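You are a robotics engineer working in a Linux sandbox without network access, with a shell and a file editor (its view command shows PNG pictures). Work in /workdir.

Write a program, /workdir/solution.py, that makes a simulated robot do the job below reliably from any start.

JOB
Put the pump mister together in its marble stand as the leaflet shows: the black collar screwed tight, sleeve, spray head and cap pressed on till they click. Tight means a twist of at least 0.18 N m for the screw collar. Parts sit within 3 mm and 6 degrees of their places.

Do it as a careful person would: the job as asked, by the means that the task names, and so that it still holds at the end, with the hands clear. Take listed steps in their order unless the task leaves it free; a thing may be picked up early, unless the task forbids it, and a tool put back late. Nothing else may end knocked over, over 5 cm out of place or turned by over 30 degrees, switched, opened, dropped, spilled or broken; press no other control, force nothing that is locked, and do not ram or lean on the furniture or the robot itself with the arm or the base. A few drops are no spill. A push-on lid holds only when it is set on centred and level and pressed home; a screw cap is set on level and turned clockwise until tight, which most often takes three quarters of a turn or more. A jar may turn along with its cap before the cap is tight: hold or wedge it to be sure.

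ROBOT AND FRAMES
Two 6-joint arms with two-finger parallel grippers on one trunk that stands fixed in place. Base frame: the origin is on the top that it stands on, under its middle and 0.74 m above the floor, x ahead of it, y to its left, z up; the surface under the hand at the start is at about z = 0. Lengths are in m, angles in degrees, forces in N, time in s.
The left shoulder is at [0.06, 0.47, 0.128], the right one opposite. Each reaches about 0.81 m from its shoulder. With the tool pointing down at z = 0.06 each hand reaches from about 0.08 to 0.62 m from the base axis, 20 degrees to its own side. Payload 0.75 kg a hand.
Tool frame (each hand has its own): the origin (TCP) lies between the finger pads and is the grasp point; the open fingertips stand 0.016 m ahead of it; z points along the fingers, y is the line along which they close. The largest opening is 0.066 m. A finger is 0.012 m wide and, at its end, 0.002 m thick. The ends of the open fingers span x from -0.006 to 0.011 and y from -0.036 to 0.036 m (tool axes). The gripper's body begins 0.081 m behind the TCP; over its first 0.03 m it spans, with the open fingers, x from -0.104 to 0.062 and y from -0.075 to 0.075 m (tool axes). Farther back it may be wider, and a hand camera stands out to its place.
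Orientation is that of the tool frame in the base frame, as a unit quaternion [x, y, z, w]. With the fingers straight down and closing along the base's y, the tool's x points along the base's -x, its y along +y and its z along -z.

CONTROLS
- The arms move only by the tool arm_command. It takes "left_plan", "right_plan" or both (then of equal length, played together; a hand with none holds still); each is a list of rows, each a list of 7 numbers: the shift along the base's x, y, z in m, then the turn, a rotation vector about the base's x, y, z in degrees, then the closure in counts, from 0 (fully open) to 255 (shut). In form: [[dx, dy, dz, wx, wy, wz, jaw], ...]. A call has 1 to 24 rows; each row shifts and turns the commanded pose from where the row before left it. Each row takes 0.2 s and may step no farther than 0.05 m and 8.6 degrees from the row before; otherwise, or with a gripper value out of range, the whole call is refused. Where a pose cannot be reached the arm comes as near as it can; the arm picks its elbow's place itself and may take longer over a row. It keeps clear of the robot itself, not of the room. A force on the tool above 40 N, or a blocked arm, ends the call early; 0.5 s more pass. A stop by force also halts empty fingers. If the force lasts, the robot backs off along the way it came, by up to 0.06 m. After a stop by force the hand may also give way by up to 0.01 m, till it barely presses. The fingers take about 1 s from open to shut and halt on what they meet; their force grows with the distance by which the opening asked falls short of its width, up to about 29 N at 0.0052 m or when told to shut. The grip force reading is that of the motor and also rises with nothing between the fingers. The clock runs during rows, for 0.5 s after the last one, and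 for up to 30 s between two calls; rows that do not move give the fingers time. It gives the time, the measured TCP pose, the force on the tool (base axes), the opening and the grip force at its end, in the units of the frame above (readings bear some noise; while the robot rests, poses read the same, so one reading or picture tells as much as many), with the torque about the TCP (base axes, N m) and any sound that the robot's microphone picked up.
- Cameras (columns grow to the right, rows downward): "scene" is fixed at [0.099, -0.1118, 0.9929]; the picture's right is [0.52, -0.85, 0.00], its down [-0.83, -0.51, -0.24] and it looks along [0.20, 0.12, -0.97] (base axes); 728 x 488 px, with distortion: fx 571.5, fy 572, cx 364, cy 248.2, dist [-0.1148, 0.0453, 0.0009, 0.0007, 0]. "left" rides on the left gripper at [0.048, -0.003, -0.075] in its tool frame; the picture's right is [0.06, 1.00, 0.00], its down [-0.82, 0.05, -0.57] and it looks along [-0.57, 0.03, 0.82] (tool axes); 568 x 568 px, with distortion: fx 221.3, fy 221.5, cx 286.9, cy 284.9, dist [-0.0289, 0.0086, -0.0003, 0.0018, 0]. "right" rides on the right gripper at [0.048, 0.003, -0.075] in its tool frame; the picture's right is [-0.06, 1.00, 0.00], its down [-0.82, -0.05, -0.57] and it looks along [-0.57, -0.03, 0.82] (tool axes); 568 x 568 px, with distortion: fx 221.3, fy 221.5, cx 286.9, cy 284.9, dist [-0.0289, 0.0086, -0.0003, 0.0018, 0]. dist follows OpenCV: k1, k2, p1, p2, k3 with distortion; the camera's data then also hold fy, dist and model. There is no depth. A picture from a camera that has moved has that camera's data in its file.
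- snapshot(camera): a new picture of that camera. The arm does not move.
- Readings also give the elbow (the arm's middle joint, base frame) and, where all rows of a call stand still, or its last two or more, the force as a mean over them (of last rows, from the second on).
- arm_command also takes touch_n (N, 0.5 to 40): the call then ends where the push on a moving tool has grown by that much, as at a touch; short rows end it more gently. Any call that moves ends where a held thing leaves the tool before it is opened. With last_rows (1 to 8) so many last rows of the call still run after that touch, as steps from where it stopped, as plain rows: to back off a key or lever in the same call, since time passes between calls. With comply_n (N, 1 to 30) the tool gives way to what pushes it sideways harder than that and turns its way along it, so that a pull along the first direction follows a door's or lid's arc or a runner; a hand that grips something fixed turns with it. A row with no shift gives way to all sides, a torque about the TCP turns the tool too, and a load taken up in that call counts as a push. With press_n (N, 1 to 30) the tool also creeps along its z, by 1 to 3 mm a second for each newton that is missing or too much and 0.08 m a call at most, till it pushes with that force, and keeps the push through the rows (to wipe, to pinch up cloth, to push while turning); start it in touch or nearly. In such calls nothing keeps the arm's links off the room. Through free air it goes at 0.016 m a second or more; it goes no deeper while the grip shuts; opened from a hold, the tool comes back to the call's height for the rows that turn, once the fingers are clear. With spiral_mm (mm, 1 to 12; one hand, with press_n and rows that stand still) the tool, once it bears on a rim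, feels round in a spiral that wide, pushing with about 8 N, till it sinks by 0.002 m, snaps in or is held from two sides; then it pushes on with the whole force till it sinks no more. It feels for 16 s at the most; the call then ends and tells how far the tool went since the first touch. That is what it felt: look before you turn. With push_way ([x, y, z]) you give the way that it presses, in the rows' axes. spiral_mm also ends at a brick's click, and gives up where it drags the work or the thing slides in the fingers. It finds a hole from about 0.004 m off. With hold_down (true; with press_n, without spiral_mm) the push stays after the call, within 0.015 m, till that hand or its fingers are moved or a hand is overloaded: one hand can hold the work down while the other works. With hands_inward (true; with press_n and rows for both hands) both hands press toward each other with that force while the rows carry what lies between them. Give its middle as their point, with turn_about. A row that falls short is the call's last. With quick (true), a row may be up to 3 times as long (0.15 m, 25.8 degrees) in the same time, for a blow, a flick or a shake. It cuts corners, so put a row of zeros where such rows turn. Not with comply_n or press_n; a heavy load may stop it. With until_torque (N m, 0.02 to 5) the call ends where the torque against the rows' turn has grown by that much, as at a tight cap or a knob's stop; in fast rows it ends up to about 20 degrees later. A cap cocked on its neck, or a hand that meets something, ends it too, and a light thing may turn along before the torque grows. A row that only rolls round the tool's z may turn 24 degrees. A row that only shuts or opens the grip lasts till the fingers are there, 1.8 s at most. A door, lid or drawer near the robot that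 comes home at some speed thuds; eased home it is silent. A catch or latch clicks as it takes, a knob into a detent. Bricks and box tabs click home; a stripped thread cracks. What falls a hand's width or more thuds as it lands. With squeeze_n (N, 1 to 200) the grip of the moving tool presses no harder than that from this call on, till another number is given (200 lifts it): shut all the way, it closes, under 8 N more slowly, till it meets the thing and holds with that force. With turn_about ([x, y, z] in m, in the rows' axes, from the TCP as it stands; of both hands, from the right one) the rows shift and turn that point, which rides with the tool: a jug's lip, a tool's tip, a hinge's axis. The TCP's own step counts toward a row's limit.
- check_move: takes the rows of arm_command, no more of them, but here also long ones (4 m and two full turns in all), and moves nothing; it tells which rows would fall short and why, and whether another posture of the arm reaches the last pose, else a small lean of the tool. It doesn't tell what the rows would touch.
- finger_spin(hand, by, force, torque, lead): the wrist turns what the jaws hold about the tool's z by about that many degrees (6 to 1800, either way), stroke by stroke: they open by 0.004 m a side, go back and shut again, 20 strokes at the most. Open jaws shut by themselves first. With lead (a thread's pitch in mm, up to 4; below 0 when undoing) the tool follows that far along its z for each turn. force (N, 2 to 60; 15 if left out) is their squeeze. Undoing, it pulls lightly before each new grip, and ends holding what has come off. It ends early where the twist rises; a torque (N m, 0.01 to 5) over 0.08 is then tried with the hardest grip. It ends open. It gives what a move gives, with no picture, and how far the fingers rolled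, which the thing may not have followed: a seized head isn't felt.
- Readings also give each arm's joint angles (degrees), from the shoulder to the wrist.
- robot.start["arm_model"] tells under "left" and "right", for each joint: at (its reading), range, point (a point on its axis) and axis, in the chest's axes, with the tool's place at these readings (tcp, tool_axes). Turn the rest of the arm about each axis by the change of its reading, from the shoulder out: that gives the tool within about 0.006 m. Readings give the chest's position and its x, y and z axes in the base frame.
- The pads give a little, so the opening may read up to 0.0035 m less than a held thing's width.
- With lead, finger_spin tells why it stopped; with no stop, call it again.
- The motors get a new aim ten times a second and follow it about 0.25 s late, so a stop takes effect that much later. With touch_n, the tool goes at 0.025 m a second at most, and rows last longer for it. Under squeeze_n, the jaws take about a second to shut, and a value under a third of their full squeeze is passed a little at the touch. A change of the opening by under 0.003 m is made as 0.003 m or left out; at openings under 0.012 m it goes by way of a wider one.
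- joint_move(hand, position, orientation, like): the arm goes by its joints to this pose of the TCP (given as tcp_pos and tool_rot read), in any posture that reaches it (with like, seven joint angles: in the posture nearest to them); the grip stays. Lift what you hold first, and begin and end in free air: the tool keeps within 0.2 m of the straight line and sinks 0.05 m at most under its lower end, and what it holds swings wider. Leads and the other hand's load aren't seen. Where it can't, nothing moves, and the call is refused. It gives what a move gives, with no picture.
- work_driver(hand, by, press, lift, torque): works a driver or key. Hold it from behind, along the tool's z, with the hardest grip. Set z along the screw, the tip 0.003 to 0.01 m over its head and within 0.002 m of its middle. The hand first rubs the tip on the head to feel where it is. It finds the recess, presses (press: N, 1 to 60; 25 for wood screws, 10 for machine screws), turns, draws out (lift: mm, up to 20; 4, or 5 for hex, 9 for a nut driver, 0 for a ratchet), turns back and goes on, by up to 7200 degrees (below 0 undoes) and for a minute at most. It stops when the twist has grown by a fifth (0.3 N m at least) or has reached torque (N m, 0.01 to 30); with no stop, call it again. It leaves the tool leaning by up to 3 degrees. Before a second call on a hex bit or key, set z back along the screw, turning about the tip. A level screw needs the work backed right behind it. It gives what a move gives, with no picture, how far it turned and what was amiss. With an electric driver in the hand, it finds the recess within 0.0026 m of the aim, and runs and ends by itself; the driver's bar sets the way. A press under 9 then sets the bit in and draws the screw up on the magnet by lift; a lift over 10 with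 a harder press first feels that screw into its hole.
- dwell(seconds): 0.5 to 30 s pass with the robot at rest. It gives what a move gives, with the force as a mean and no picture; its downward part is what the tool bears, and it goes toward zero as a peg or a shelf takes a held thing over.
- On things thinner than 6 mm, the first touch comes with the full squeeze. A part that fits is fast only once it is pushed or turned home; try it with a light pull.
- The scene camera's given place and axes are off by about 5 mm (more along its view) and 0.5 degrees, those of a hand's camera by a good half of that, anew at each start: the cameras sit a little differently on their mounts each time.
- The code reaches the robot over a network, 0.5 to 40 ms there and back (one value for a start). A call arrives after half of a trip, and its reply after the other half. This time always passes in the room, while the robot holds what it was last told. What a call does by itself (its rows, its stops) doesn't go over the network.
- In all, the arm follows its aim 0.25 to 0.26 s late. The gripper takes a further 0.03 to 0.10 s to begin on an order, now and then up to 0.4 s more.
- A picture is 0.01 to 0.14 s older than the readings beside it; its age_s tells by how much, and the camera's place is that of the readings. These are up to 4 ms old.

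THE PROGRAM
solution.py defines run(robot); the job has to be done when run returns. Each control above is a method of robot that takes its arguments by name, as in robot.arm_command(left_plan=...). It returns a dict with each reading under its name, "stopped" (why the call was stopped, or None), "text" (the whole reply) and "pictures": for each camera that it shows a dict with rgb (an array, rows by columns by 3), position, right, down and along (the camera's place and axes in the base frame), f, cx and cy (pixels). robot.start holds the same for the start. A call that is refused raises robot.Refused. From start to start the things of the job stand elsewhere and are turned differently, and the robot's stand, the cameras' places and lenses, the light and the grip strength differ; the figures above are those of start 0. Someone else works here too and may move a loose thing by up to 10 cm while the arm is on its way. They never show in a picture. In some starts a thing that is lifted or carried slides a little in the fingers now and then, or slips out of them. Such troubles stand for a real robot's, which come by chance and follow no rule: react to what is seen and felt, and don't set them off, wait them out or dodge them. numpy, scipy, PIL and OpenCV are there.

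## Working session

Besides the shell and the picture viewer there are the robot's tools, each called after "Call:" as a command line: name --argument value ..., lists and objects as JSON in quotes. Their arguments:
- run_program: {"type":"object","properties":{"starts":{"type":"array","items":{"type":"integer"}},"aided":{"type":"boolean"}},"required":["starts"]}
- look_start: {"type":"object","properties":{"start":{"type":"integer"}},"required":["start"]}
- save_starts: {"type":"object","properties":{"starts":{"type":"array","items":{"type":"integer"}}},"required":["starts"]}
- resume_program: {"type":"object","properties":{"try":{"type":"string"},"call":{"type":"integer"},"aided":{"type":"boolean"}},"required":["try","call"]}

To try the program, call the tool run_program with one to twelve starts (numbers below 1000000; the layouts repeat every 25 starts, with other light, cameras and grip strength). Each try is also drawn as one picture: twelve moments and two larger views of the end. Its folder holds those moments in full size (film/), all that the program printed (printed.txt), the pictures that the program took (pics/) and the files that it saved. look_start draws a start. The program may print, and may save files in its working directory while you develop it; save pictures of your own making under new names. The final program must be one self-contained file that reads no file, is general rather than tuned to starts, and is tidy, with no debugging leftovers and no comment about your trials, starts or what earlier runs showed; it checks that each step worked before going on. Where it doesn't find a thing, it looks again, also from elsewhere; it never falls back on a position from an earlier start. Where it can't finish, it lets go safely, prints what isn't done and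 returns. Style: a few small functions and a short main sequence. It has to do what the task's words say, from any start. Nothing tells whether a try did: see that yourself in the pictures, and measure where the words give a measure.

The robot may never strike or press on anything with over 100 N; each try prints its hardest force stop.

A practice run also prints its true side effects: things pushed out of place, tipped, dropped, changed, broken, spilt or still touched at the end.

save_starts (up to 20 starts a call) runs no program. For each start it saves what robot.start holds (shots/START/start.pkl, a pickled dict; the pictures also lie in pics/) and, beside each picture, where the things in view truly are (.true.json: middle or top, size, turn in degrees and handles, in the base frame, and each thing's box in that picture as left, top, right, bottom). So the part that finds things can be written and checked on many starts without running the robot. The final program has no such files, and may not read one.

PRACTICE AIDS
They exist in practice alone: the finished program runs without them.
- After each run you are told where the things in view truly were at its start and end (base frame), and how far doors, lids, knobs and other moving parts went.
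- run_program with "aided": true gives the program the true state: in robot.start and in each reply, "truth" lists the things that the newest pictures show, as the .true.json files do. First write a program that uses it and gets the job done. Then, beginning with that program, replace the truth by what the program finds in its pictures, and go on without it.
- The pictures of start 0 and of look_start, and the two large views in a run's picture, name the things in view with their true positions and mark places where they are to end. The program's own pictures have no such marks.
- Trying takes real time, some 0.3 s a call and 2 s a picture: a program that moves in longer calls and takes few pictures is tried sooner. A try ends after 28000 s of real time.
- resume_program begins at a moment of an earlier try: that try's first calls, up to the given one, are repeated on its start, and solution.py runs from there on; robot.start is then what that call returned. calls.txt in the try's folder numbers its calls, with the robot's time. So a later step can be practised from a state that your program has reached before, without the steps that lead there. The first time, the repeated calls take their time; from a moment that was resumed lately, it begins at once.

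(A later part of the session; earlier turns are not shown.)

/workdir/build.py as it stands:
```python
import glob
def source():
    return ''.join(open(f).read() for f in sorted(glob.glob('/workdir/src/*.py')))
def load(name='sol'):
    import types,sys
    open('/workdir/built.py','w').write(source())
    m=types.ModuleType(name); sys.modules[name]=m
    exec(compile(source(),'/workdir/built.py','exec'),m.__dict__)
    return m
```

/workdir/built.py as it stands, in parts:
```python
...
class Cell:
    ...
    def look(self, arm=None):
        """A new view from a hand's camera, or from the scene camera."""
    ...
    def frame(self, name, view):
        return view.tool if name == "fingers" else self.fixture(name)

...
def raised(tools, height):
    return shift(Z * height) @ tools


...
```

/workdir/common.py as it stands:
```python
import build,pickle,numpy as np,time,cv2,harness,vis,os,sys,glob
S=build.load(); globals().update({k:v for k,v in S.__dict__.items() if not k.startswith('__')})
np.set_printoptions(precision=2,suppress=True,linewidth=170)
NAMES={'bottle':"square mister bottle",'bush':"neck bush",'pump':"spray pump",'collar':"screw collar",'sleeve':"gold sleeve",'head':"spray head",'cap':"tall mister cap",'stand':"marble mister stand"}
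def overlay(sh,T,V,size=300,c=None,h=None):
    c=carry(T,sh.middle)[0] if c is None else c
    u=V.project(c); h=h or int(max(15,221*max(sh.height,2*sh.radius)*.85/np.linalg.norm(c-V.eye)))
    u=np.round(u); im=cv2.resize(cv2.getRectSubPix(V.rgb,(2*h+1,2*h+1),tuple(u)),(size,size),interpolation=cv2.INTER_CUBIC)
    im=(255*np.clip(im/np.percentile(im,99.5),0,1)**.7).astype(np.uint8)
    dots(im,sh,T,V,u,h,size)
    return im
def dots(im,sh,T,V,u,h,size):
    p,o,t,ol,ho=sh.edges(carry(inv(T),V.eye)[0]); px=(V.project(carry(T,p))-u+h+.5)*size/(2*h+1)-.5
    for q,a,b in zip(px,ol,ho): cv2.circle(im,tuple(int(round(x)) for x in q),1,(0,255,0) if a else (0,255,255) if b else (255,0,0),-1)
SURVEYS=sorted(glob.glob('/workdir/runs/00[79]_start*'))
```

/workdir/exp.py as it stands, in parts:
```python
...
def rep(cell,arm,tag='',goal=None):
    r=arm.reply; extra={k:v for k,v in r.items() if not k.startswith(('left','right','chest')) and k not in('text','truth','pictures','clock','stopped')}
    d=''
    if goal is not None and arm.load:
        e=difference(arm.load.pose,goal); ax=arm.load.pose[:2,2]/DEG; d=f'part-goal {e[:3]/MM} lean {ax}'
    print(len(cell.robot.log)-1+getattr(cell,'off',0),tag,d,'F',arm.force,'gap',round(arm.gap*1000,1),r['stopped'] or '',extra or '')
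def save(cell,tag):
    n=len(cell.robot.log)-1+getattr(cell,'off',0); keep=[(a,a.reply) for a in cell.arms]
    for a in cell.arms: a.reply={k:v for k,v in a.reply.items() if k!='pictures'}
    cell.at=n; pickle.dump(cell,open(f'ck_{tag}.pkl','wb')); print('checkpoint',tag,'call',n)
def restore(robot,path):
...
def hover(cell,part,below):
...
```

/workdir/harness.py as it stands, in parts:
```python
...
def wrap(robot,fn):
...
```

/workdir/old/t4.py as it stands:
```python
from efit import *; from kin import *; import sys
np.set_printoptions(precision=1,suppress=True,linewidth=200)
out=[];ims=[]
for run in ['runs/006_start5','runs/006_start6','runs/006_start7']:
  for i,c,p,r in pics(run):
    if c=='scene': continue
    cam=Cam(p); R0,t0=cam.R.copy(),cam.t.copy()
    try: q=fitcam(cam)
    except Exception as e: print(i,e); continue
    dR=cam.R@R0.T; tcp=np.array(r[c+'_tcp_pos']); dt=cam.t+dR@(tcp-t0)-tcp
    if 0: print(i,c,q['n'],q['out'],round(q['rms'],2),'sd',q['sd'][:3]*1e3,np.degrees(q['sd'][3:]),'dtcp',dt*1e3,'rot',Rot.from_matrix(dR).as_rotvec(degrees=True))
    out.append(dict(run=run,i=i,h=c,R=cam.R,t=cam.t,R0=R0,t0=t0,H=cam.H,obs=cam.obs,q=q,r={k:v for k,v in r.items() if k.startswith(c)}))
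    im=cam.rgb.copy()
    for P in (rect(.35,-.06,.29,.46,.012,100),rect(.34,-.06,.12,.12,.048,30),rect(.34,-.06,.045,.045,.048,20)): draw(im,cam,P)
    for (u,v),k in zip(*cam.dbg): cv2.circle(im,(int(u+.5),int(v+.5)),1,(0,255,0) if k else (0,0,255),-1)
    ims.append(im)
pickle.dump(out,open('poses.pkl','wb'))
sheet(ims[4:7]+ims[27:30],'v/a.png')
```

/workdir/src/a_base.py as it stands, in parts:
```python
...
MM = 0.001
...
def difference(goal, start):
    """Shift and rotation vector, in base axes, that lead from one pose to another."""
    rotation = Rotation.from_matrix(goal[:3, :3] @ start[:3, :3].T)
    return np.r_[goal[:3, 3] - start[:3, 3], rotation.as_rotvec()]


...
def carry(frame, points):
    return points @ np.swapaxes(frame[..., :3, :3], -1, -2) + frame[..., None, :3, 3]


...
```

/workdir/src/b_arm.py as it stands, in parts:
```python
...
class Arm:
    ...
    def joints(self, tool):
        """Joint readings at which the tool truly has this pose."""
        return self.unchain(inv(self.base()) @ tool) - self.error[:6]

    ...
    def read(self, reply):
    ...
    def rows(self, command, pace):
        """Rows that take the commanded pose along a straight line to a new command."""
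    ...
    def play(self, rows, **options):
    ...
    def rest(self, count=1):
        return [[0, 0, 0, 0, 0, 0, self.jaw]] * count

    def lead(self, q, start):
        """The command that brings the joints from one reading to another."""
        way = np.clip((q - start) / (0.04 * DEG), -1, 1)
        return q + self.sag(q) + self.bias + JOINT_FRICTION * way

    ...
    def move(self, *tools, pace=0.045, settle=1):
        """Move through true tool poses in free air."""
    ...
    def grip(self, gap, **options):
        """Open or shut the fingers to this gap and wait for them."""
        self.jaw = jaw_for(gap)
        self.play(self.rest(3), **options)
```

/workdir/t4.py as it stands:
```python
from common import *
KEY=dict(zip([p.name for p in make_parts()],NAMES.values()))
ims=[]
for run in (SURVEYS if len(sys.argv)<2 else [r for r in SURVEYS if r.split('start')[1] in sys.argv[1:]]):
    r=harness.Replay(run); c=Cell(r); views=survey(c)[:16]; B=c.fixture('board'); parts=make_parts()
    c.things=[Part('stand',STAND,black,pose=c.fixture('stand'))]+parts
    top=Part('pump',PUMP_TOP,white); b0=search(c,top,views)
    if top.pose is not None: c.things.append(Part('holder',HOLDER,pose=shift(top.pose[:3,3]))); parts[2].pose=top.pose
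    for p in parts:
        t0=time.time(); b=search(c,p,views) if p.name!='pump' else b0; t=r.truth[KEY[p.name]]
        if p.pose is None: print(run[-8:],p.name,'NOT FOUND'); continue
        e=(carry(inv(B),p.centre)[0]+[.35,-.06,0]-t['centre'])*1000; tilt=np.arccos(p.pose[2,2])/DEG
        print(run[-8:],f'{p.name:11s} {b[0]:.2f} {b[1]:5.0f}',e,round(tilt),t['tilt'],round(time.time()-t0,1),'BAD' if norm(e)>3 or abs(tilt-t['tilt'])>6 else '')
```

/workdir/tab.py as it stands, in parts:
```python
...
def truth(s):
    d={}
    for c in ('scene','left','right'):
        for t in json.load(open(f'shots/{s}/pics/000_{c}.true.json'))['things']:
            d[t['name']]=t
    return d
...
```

```bash
cd /workdir; cat runs/010*/dev.txt
```

```text
checkpoint survey call 36
bottle left True
44 taken  F [ 0.6 -0.6 -4.5] gap 42.9  
Traceback (most recent call last):
  File "/workdir/harness.py", line 41, in wrap
    try: fn(p)
         ~~^^^
  File "solution.py", line 6, in main
    arm,goal=hover(cell,part,cell.things[:1]); save(cell,'hover')
             ~~~~~^^^^^^^^^^^^^^^^^^^^^^^^^^^
  File "/workdir/exp.py", line 51, in hover
    travel(cell,arm,raised(tool,part.entry*MM+.02)); arm.move(raised(tool,part.entry*MM+.01),pace=.005); rep(cell,arm,'hover',goal)
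    ~~~~~~^^^^^^^^^^^^^^^^^^^^^^^^^^^^^^^^^^^^^^^^^
  File "/workdir/built.py", line 930, in travel
    free = room(cell, arm, path, arm.gap, arm.load, cargo)
  File "/workdir/built.py", line 902, in room
    points, wanted = np.r_[points, cargo], np.r_[wanted, np.full(len(cargo), 5 * MM)]
                     ~~~~~^^^^^^^^^^^^^^^
ValueError: all the input arrays must have same number of dimensions, but the array at index 0 has 2 dimension(s) and the array at index 1 has 3 dimension(s)
calls 45 real 96
checkpoint survey call 36
bottle right True
43 taken  F [ -3.  -11.2  -4.6] gap 42.8  
Traceback (most recent call last):
  File "/workdir/harness.py", line 41, in wrap
    try: fn(p)
         ~~^^^
  File "solution.py", line 6, in main
    arm,goal=hover(cell,part,cell.things[:1]); save(cell,'hover')
             ~~~~~^^^^^^^^^^^^^^^^^^^^^^^^^^^
  File "/workdir/exp.py", line 51, in hover
    travel(cell,arm,raised(tool,part.entry*MM+.02)); arm.move(raised(tool,part.entry*MM+.01),pace=.005); rep(cell,arm,'hover',goal)
    ~~~~~~^^^^^^^^^^^^^^^^^^^^^^^^^^^^^^^^^^^^^^^^^
  File "/workdir/built.py", line 930, in travel
    free = room(cell, arm, path, arm.gap, arm.load, cargo)
  File "/workdir/built.py", line 902, in room
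    points, wanted = np.r_[points, cargo], np.r_[wanted, np.full(len(cargo), 5 * MM)]
                     ~~~~~^^^^^^^^^^^^^^^
ValueError: all the input arrays must have same number of dimensions, but the array at index 0 has 2 dimension(s) and the array at index 1 has 3 dimension(s)
calls 44 real 95
```

```bash
cd /workdir; python3 - <<'E'
import re,glob
s=open('src/a_base.py').read()
s=s.replace("    return points @ np.swapaxes(frame[..., :3, :3], -1, -2) + frame[..., None, :3, 3]","""    \"\"\"Points given in a frame, or in each of a stack of frames, as seen from outside it.\"\"\"
    origin = frame[:3, 3] if frame.ndim == 2 else frame[:, None, :3, 3]
    return points @ np.swapaxes(frame[..., :3, :3], -1, -2) + origin""")
open('src/a_base.py','w').write(s)
def strip(s):
    out='';i=0
    while True:
        k=s.find('carry(',i)
        if k<0: return out+s[i:]
        j=k+6;d=1
        while d: d+={'(':1,')':-1}.get(s[j],0); j+=1
        out+=s[i:k+6]+strip(s[k+6:j]); i=j
        if s[j:j+3]=='[0]': i=j+3
        elif s[j:j+4]=='[0, ': out+='['; i=j+4
for f in glob.glob('src/*.py')+['common.py','t4.py']:
    s=open(f).read(); open(f,'w').write(strip(s))
E
wc -l src/*; grep -n "carry(" src/* | grep "\[0"; tail -5 runs/010_start5/calls.txt
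cat > solution.py <<'E'
import sys; sys.path.insert(0,'/workdir')
from exp import *
def main(robot):
    cell,parts=restore(robot,'/workdir/runs/010_start5/ck_survey.pkl')
    part=parts[0]
    arm,goal=hover(cell,part,cell.things[:1]); save(cell,'hover')
    tool=goal@inv(arm.hold)
    for h in np.arange(part.entry,-9,-3):
        arm.play(arm.rows(arm.lead(arm.joints(raised(tool,h*MM)),arm.joints(raised(tool,(h+3)*MM))),.003)+arm.rest()); rep(cell,arm,f'h={h}',goal)
    save(cell,'down')
    arm.load=None; arm.grip(part.width+.014); rep(cell,arm,'open')
    arm.move(raised(arm.tool(),.06)); part.pose=goal
    vs=[cell.look(a) for a in cell.arms]; print(fit(cell,[part],vs,(6,4,2,2)),difference(part.pose,goal)/MM,robot.truth[NAMES['bottle']])
    part.pose=goal; save(cell,'bottle')
def run(robot): harness.wrap(robot,main)
E
python3 t4.py 3 | head -3
```

```text
   80 src/a_base.py
  162 src/b_arm.py
  108 src/c_view.py
  227 src/d_cell.py
   56 src/e_shape.py
  236 src/f_parts.py
  166 src/g_plan.py
   41 src/h_work.py
 1076 total
src/b_arm.py:81:        middle = carry(self.chain(q)[0], np.array([-0.02, 0, -0.1]))
src/d_cell.py:123:        points, outward, along = carry(frame, model[0]), *(m @ frame[:3, :3].T for m in model[1:])
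src/f_parts.py:150:    behind = carry(inv(cell.fixture("board")), grid)[..., 0] > BOARD_SIZE[0] / 2 + 5 * MM
src/g_plan.py:37:    apart = KDTree(carry(other.tool(), gripper_points(other.gap)[0])).query(
39 66.9 s snapshot
40 68.4 s arm_command
41 70.3 s arm_command
42 71.8 s arm_command
43 74.4 s arm_command
7_start3 bottle      0.83   131 [-0.42 -0.31 -0.2 ] 90 90 1.7 
7_start3 neck bush   0.81    41 [ 0.15 -0.22  0.  ] 0 0 1.2 
7_start3 pump        0.67    44 [ 0.38 -0.12  0.65] 0 0 0.0 /workdir/t4.py:12: RuntimeWarning: invalid value encountered in arccos
  e=(carry(inv(B),p.centre)+[.35,-.06,0]-t['centre'])*1000; tilt=np.arccos(p.pose[2,2])/DEG
Traceback (most recent call last):
  File "/workdir/t4.py", line 13, in <module>
    print(run[-8:],f'{p.name:11s} {b[0]:.2f} {b[1]:5.0f}',e,round(tilt),t['tilt'],round(time.time()-t0,1),'BAD' if norm(e)>3 or abs(tilt-t['tilt'])>6 else '')
                                                            ~~~~~^^^^^^
ValueError: cannot convert float NaN to integer
```

Call:
resume_program --try "010_start5" --call 36 --aided true

```text
start 5: the program ran to its end; ended at 110 s after 47 calls; force stops 0; side effects: none; picture: runs/011_start5/film.png
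truly, at the start (base frame, m): square mister bottle middle [0.21, 0.079, 0.056], turned -145.0 degrees; neck bush middle [0.415, 0.145, 0.02], turned -156.0 degrees; spray pump middle [0.425, 0.065, 0.07], turned 90.0 degrees; screw collar middle [0.433, -0.341, 0.015], turned 27.0 degrees; gold sleeve middle [0.457, -0.094, 0.03], turned 138.0 degrees; spray head middle [0.291, -0.321, 0.008], turned -127.0 degrees; tall mister cap middle [0.323, -0.172, 0.041], turned -153.0 degrees; marble mister stand middle [0.34, -0.06, 0.03], turned -90.0 degrees; mister work board middle [0.35, -0.06, 0.049], turned -90.0 degrees; mister leaflet middle [0.61, -0.06, 0.133], turned -90.0 degrees; black sock tray middle [0.285, -0.525, 0.018], turned -90.0 degrees
truly, at the end (base frame, m): square mister bottle middle [0.34, -0.059, 0.069], turned 180.0 degrees; neck bush middle [0.415, 0.145, 0.02], turned -156.0 degrees; spray pump middle [0.425, 0.065, 0.07], turned 90.0 degrees; screw collar middle [0.433, -0.341, 0.015], turned 27.0 degrees; gold sleeve middle [0.457, -0.094, 0.03], turned 138.0 degrees; spray head middle [0.291, -0.321, 0.008], turned -127.0 degrees; tall mister cap middle [0.323, -0.172, 0.041], turned -153.0 degrees; marble mister stand middle [0.34, -0.06, 0.03], turned -90.0 degrees; mister work board middle [0.35, -0.06, 0.049], turned -90.0 degrees; mister leaflet middle [0.61, -0.06, 0.133], turned -90.0 degrees
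```

```bash
cd /workdir; ls runs | tail -2; cat runs/011*/dev.txt
```

```text
010_start5
011_start5
bottle right True
46 taken  F [-2.  -6.6 -3.3] gap 42.8  
48 hover part-goal [-0.52  0.05 32.56] lean [ 0.04 -0.27] F [4.2 4.8 2.5] gap 42.8  
   measured 0.65 [-0.69 -0.97  0.09] [ 0.08 -0.2  -0.12] anchor [(np.float64(0.66), array([ 0.17,  0.48, -0.36])), (np.float64(0.43), array([-1.34,  1.31, -1.18]))]
52 measured part-goal [-1.21 -0.92 32.65] lean [-0.16 -0.35] F [4.2 4.8 2.5] gap 42.8  
53 moved part-goal [ 0.1   0.77 35.35] lean [-0.13 -0.44] F [-7.  -7.6 -2. ] gap 42.8  
59 trimmed part-goal [-0.36  0.31 29.48] lean [-0.01 -0.2 ] F [-2.2 -2.9 -1. ] gap 42.8  
   measured 0.56 [0.55 0.63 1.65] [ 0.17 -0.1   0.14] anchor [(np.float64(0.62), array([ 0.18,  0.46, -0.28])), (np.float64(0.36), array([-1.07,  0.4 ,  0.65]))]
61 measured part-goal [ 0.19  0.93 31.13] lean [-0.11 -0.36] F [-2.2 -2.9 -1. ] gap 42.8  
62 moved part-goal [ 0.76  0.09 24.67] lean [-0.19  0.05] F [0.  1.2 3.5] gap 42.8  
68 trimmed part-goal [ 0.64 -0.01 26.36] lean [-0.17  0.05] F [ 1.  -0.2 -1.5] gap 42.8  
checkpoint hover call 68
69 h=23 part-goal [-0.52 -0.38 21.79] lean [0.07 0.12] F [-0.6 -0.2  3.6] gap 42.8  
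70 h=20 part-goal [-0.5  -0.17 19.11] lean [0.23 0.1 ] F [1.9 1.6 2.9] gap 42.8  
71 h=17 part-goal [-0.53 -0.3  16.6 ] lean [0.07 0.12] F [2.3 2.8 3.4] gap 42.8  
72 h=14 part-goal [-0.62 -0.41 14.6 ] lean [0.14 0.03] F [1.3 2.  3.8] gap 42.8  
73 h=11 part-goal [-0.62 -0.49 10.62] lean [0.14 0.19] F [0.6 1.9 3.6] gap 42.8  
74 h=8 part-goal [-0.74 -0.43  8.41] lean [0.14 0.03] F [1.1 2.3 3.7] gap 42.8  
75 h=5 part-goal [-0.47 -0.45  6.1 ] lean [-0.02  0.04] F [2.3 2.  3.6] gap 42.8  
76 h=2 part-goal [-0.55 -0.34  2.12] lean [0.14 0.03] F [0.2 1.8 4. ] gap 42.8  
77 h=-1 part-goal [-0.08  0.31  1.8 ] lean [-0.03 -0.12] F [ 2.5  2.7 11.3] gap 42.8  
78 h=-4 part-goal [0.12 0.39 1.68] lean [-0.12 -0.2 ] F [ 0.  -1.2 15.2] gap 42.8  
79 h=-7 part-goal [0.25 0.55 1.38] lean [-0.15 -0.36] F [-0.8 -1.5 17.4] gap 42.8  
checkpoint down call 79
80 open  F [1.3 1.9 3. ] gap 58.0  
(np.float64(0.7337392777905571), np.float64(80.14935453678842)) [ 0.39  0.38  2.45  5.95 -7.56 -4.31] {'name': 'square mister bottle', 'centre': [0.34, -0.059, 0.069], 'size': [0.044, 0.044, 0.087], 'yaw': 180.0, 'tilt': 0, 'foot_top_z': [0.025, 0.112]}
checkpoint bottle call 83
calls 48 real 82
```

```bash
cd /workdir; ls; wc -l src/*.py; cat src/a_base.py src/b_arm.py src/c_view.py
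```

```text
__pycache__
build.py
built.py
colours.pkl
common.py
dev.py
efit.py
exp.py
harness.py
kin.py
mont.py
old
pics
poses.pkl
runs
shots
solution.py
src
start0
t1.py
t2.py
t3.py
t4.py
t5.py
t6.py
t7.py
tab.py
v
vis.py
   80 src/a_base.py
  162 src/b_arm.py
  108 src/c_view.py
  227 src/d_cell.py
   56 src/e_shape.py
  236 src/f_parts.py
  166 src/g_plan.py
   41 src/h_work.py
 1076 total
"""Puts the pump mister together in its marble stand.

The arms' readings are several degrees off, so the program first calibrates both arms
and all cameras against the work board. Each part is then found by its colour, measured
by its edges, picked up, measured again in the hand, set in its place and checked.
Lengths are in metres and angles in radians unless a name says otherwise.
"""
from dataclasses import dataclass

import cv2
import numpy as np
from numpy.linalg import inv, norm
from scipy.ndimage import gaussian_filter, gaussian_filter1d
from scipy.spatial import KDTree
from scipy.spatial.transform import Rotation

MM = 0.001
DEG = np.pi / 180
X, Y, Z = np.eye(3)


class Trouble(Exception):
    """A step did not work; the text says why."""


# ---------------------------------------------------------------- poses (4 x 4)

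def pose(rotation, position=(0, 0, 0)):
    result = np.zeros(np.broadcast_shapes(np.shape(rotation)[:-2], np.shape(position)[:-1]) + (4, 4))
    result[..., :3, :3], result[..., :3, 3], result[..., 3, 3] = rotation, position, 1
    return result


def shift(position):
    return pose(np.eye(3), position)


def turn(axis, angle):
    """Rotation about an axis through the origin; an array of angles gives a stack."""
    angle = np.asarray(angle, float)
    vectors = angle.reshape(-1, 1) * axis
    return pose(Rotation.from_rotvec(vectors).as_matrix().reshape(angle.shape + (3, 3)))


def nudge(twist):
    """Pose for a small shift and rotation vector."""
    return pose(Rotation.from_rotvec(twist[3:]).as_matrix(), twist[:3])


def difference(goal, start):
    """Shift and rotation vector, in base axes, that lead from one pose to another."""
    rotation = Rotation.from_matrix(goal[:3, :3] @ start[:3, :3].T)
    return np.r_[goal[:3, 3] - start[:3, 3], rotation.as_rotvec()]


def adjoint(frame):
    """Turns a twist in the frame's own axes into a twist about the base origin."""
    rotation, result = frame[:3, :3], np.zeros((6, 6))
    result[:3, :3] = result[3:, 3:] = rotation
    result[:3, 3:] = np.cross(frame[:3, 3], rotation.T).T
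    return result


def carry(frame, points):
    """Points given in a frame, or in each of a stack of frames, as seen from outside it."""
    origin = frame[:3, 3] if frame.ndim == 2 else frame[:, None, :3, 3]
    return points @ np.swapaxes(frame[..., :3, :3], -1, -2) + origin


def unit(vectors):
    return vectors / (norm(vectors, axis=-1, keepdims=True) + 1e-12)


def heading(vector):
    return np.arctan2(vector[1], vector[0])


def leaning(position, azimuth, tilt, roll=0.0):
    """Tool pose that points down, leans toward an azimuth and is rolled about itself."""
    return shift(position) @ turn(Z, azimuth) @ turn(Y, np.pi - tilt) @ turn(Z, roll)


# ---------------------------------------------------------------- arms

JOINT_LOW = np.array([-150, -70, 24, -110, 14, -168]) * DEG
JOINT_HIGH = np.array([150, 66, 165, 110, 120, 168]) * DEG
JOINT_FRICTION = np.array([0.13, 0.62, 0.52, 0.13, 0.2, 0.2]) * DEG
JOINT_SAG = np.array([0, -1.9, -1.5, -2.0, -2.0, 0]) * DEG   # per metre of lever
MAX_GAP = 0.066


def jaw_for(gap):
    return round(float(np.interp(gap, (0, 0.0099, 0.05, MAX_GAP), (255, 220, 60, 0))))


class Arm:
    """One arm: its kinematics, its calibration and its friction-aware motion."""

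    def __init__(self, robot, side):
        self.robot, self.side = robot, side
        model = robot.start["arm_model"][side]
        shoulder, elbow, wrist = np.array(model["point"])[[1, 3, 5]]
        upper = elbow - shoulder
        self.shoulder = shoulder + robot.start["chest position"]
        self.links = norm(upper), norm(wrist - elbow), norm(model["tcp"] - wrist)
        self.crank = np.arccos(upper[2] / norm(upper)) - model["at"][1] * DEG
        self.error = np.zeros(18)           # joint zeros, base place, camera mount
        self.jaw = 0
        self.load = self.hold = None        # the part in the hand and its pose in the tool frame
        self.read(robot.start)
        self.mount = inv(self.chain(self.q)[0]) @ camera_pose(robot.start["pictures"][side])
        self.bias = np.zeros(6)             # what the command needs beyond sag and friction
        self.command = self.q + self.sag(self.q)

    def chain(self, q):
        """Nominal tool pose and the joints' twists for these joint angles."""
        upper, fore, hand = self.links
        crank = upper * np.array([np.sin(self.crank), 0, np.cos(self.crank)])
        frame, twists = shift(self.shoulder), []
        for axis, angle, link in zip((Z, Y, Y, Z, Y, Z), q,
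                                     (0 * Z, crank, fore * Z, 0 * Z, 0 * Z, hand * Z)):
            twists.append(adjoint(frame)[:, 3:] @ axis)
            frame = frame @ turn(axis, angle) @ shift(link)
        return frame, np.array(twists).T

    def unchain(self, tool):
        """Joint angles for nominal tool poses; out of reach, the arm comes out straight."""
        upper, fore, hand = self.links
        x, y, z = np.moveaxis(tool[..., :3, 3] - hand * tool[..., :3, 2] - self.shoulder, -1, 0)
        span, slope = np.sqrt(x * x + y * y + z * z), np.arctan2(np.hypot(x, y), z)
        rise = np.arccos(np.clip((upper ** 2 + span ** 2 - fore ** 2) / (2 * upper * span), -1, 1))
        fall = np.arccos(np.clip((fore ** 2 + span ** 2 - upper ** 2) / (2 * fore * span), -1, 1))
        waist, lift = np.arctan2(y, x), slope - rise - self.crank
        m = turn(Y, -slope - fall) @ turn(Z, -waist) @ tool
        return np.stack([waist, lift, slope + fall - lift, np.arctan2(m[..., 1, 2], m[..., 0, 2]),
                         np.arccos(np.clip(m[..., 2, 2], -1, 1)),
                         np.arctan2(m[..., 2, 1], -m[..., 2, 0])], -1)

    def base(self):
        return shift(self.shoulder) @ nudge(self.error[6:12]) @ shift(-self.shoulder)

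    def tool(self, q=None):
        """True tool pose, now or at the given joint readings."""
        return self.base() @ self.chain((self.q if q is None else q) + self.error[:6])[0]

    def joints(self, tool):
        """Joint readings at which the tool truly has this pose."""
        return self.unchain(inv(self.base()) @ tool) - self.error[:6]

    def slack(self, tools):
        """How far the joints stay inside their working range; negative if out of reach."""
        q = self.joints(tools)
        return np.minimum(q - JOINT_LOW, JOINT_HIGH - q).min(-1)

    def jacobian(self, q, point=None):
        tool, twists = self.chain(q)
        return adjoint(shift(-(tool[:3, 3] if point is None else point))) @ twists

    def sag(self, q):
        """Extra command that the hand's weight calls for."""
        middle = carry(self.chain(q)[0], np.array([-0.02, 0, -0.1]))
        return -JOINT_SAG * self.jacobian(q, middle)[2]

    def read(self, reply):
        self.reply = reply
        rotation = Rotation.from_quat(reply[self.side + "_tool_rot"]).as_matrix()
        self.q = self.unchain(pose(rotation, reply[self.side + "_tcp_pos"]))
        self.gap = reply[self.side + "_finger_gap"]
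        self.force = np.array(reply[self.side + "_ft_force"])
        if self.load:
            self.load.pose = self.tool() @ self.hold

    def rows(self, command, pace):
        """Rows that take the commanded pose along a straight line to a new command."""
        start, end = self.chain(self.command)[0], self.chain(command)[0]
        line = end[:3, 3] - start[:3, 3]
        swing = np.abs(command - self.command).sum()
        count = int(max(norm(line) / pace, swing / (pace / 0.045 * 14 * DEG))) + 1
        while True:
            path = [self.chain(q)[0] for q in np.linspace(self.command, command, count + 1)]
            turns = [difference(b, a)[3:] / DEG for a, b in zip(path, path[1:])]
            if max(map(norm, turns)) < 8.4:
                self.command = command
                return [[*line / count, *w, self.jaw] for w in turns]
            count += 1

    def play(self, rows, **options):
        for first in range(0, len(rows), 24):
            plan = np.array(rows[first:first + 24], float).tolist()
            self.read(self.robot.arm_command(**{self.side + "_plan": plan}, **options))
            if self.reply["stopped"]:
                self.command = self.q + self.sag(self.q) + self.bias
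                return False
        return True

    def rest(self, count=1):
        return [[0, 0, 0, 0, 0, 0, self.jaw]] * count

    def lead(self, q, start):
        """The command that brings the joints from one reading to another."""
        way = np.clip((q - start) / (0.04 * DEG), -1, 1)
        return q + self.sag(q) + self.bias + JOINT_FRICTION * way

    def learn(self, before):
        """Update the bias from how far the joints trail their command in free air."""
        trail, moved = self.command - self.q - self.sag(self.q), self.q - before
        bias = np.clip(self.bias, trail - 1.3 * JOINT_FRICTION, trail + 1.3 * JOINT_FRICTION)
        measured = trail - JOINT_FRICTION * np.sign(moved)
        self.bias = np.where(np.abs(moved) > 0.15 * DEG, 0.3 * bias + 0.7 * measured, bias)

    def move(self, *tools, pace=0.045, settle=1):
        """Move through true tool poses in free air."""
        rows, q = [], self.q
        for tool in tools:
            before, q = q, self.joints(tool)
            rows += self.rows(self.lead(q, before), pace)
        if not self.play(rows + self.rest(settle)):
            raise Trouble(f"the {self.side} arm was stopped: {self.reply['stopped']}")
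        self.learn(before)

    def trim(self, tool, point=None, within=0.25 * MM, height=1.2 * MM):
        """Bring a point that rides with the tool exactly to where this tool pose has it."""
        local = np.zeros(3) if point is None else point
        for _ in range(6):
            miss = difference(tool @ shift(local), self.tool() @ shift(local))
            if norm(miss[:2]) < within and abs(miss[2]) < height and norm(miss[3:]) < 0.8 * DEG:
                break
            weight = 1 / np.array([within, within, height, 0.8 * DEG, 0.8 * DEG, 0.8 * DEG])
            jacobian = self.jacobian(self.q + self.error[:6], carry(self.tool(), local))
            free = [0, 3, 4, 5]             # the light joints make finer steps than the heavy
            step = np.zeros(6)
            step[free] = np.linalg.lstsq(jacobian[:, free] * weight[:, None], miss * weight)[0]
            if np.abs((jacobian @ step - miss) * weight).max() > 0.8:
                step = np.linalg.solve(jacobian, miss)
            before = self.q
            self.play(self.rows(self.lead(before + step, before), 0.01) + self.rest())
            self.learn(before)

    def grip(self, gap, **options):
        """Open or shut the fingers to this gap and wait for them."""
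        self.jaw = jaw_for(gap)
        self.play(self.rest(3), **options)


# ---------------------------------------------------------------- pictures

def camera_pose(picture):
    axes = np.c_[picture["right"], picture["down"], picture["along"]]
    return pose(Rotation.from_matrix(axes).as_matrix(), picture["position"])


class View:
    """One picture, the pose of the camera that took it and where both hands were."""

    def __init__(self, picture, arm=None, arms=()):
        self.arm, self.given = arm, camera_pose(picture)
        self.focal = np.array([picture["f"], picture.get("fy", picture["f"])])
        self.centre = np.array([picture["cx"], picture["cy"]])
        self.lens = np.array(picture.get("dist", np.zeros(5)), float)
        self.rgb = cv2.GaussianBlur(picture["rgb"].astype(np.float32), (0, 0), 0.7)
        self.light = self.rgb.mean(2)
        self.warmth = (self.rgb[..., 0] - self.rgb[..., 2]) / (self.light + 25)
        self.size = np.array(self.light.shape[::-1])
        self.grey = np.full(3, np.median(self.light))   # the board's colour in this picture
        self.hidden = np.zeros(self.light.shape, np.uint8)
        self.hands = {each: (each.q, each.gap) for each in arms}
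        self.sightings = []
        self.place(self.given)
        if arm:
            self.hands[arm] = arm.unchain(self.given @ inv(arm.mount)), arm.gap

    def place(self, camera):
        self.camera, self.eye = camera, camera[:3, 3]

    def project(self, points):
        """Pixels of base-frame points; points far outside the view land at (-1000, -1000)."""
        local = (points - self.eye) @ self.camera[:3, :3]
        ahead = local[..., 2] > 0.35 * norm(local, axis=-1)
        x, y = np.moveaxis(local[..., :2] / np.where(ahead, local[..., 2], 1)[..., None], -1, 0)
        k1, k2, p1, p2, k3 = self.lens
        r2 = x * x + y * y
        radial = 1 + r2 * (k1 + r2 * (k2 + r2 * k3))
        flat = np.stack([x * radial + 2 * p1 * x * y + p2 * (r2 + 2 * x * x),
                         y * radial + 2 * p2 * x * y + p1 * (r2 + 2 * y * y)], -1)
        return np.where(ahead[..., None], flat * self.focal + self.centre, -1000.0)

    def inside(self, pixels, margin=4):
        return ((pixels >= margin) & (pixels < self.size - margin - 1)).all(-1)

    def sees(self, pixels):
        """Which pixels lie in the picture and not on a gripper."""
        spots = np.clip(pixels.round().astype(int), 0, self.size - 1)
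        return self.inside(pixels) & (self.hidden[spots[..., 1], spots[..., 0]] == 0)

    def tint(self, rgb):
        """Redness, yellowness and brightness of colours, each zero for the board's grey."""
        red, green, blue = np.moveaxis(np.log(rgb / self.grey + 0.03), -1, 0)
        return red - green, green - blue, (red + green + blue) / 3

    def across(self, points, outward, along):
        """Pixels of edge points, and unit steps across the edge toward its outer side."""
        pixels = self.project(points)
        tangent = unit(self.project(points + 1e-5 * along) - pixels)
        normal = np.c_[tangent[:, 1], -tangent[:, 0]]
        side = ((self.project(points + 1e-5 * outward) - pixels) * normal).sum(1)
        return pixels, normal * np.where(side < 0, -1, 1)[:, None]

    def leverage(self, points, normals):
        """How far edge points move across their edge for a twist about the base origin."""
        pixels = self.project(points)
        slope = np.stack([((self.project(points + 1e-5 * axis) - pixels) * normals).sum(1)
                          for axis in (X, Y, Z)], 1) / 1e-5
        return np.c_[slope, np.cross(points, slope)]


def sample(image, pixels):
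    grid = pixels.astype(np.float32)
    return cv2.remap(image, grid[..., 0], grid[..., 1], cv2.INTER_LINEAR,
                     borderMode=cv2.BORDER_REPLICATE)


def profiles(image, pixels, normals, reach):
    """Offsets along each normal, the image's slope there, and its values before and behind."""
    offsets = np.arange(-reach - 3, reach + 3.01, 0.5)
    line = pixels[:, None] + normals[:, None] * offsets[:, None]
    aside = normals[:, None, ::-1] * (1.0, -1.0)
    values = sum(sample(image, line + k * aside) for k in (-1, 0, 1)) / 3
    slope = 2 * gaussian_filter1d(values, 1.3, axis=1, order=1)
    return offsets[5:-5], slope[:, 5:-5], values[:, 1:-9], values[:, 9:-1]


def peaks(offsets, strength, favour=1.0):
    """Place and worth of each row's best peak; near and favoured ones are preferred."""
    middle, worth = strength[:, 1:-1], (strength * favour)[:, 1:-1]
    worth = worth * ((middle >= strength[:, :-2]) & (middle >= strength[:, 2:]))
    near = np.exp(-0.6 * (offsets[1:-1] / offsets[-1]) ** 2)
    rows, best = np.arange(len(strength)), np.argmax(worth * near, 1)
    low, top, high = (strength[rows, best + k] for k in range(3))
    fine = np.clip(0.5 * (low - high) / np.minimum(low - 2 * top + high, -1e-9), -1, 1)
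    return offsets[best + 1] + 0.5 * fine, worth[rows, best]


def robust_step(design, miss, prior, offset, reach, trust=1.0):
    """Least-squares step that ignores stray edges, and the weight that each edge got."""
    step = np.zeros(design.shape[1])
    for scale in np.geomspace(max(reach / 2, 0.8), max(reach / 8, 0.8), 6):
        weight = 1 / (1 + ((miss - design @ step) / scale) ** 2) ** 2
        weighted = design.T * weight * trust / (1.5 * scale) ** 2
        step = np.linalg.solve(weighted @ design + prior, weighted @ miss - prior @ offset)
    return step, weight
```

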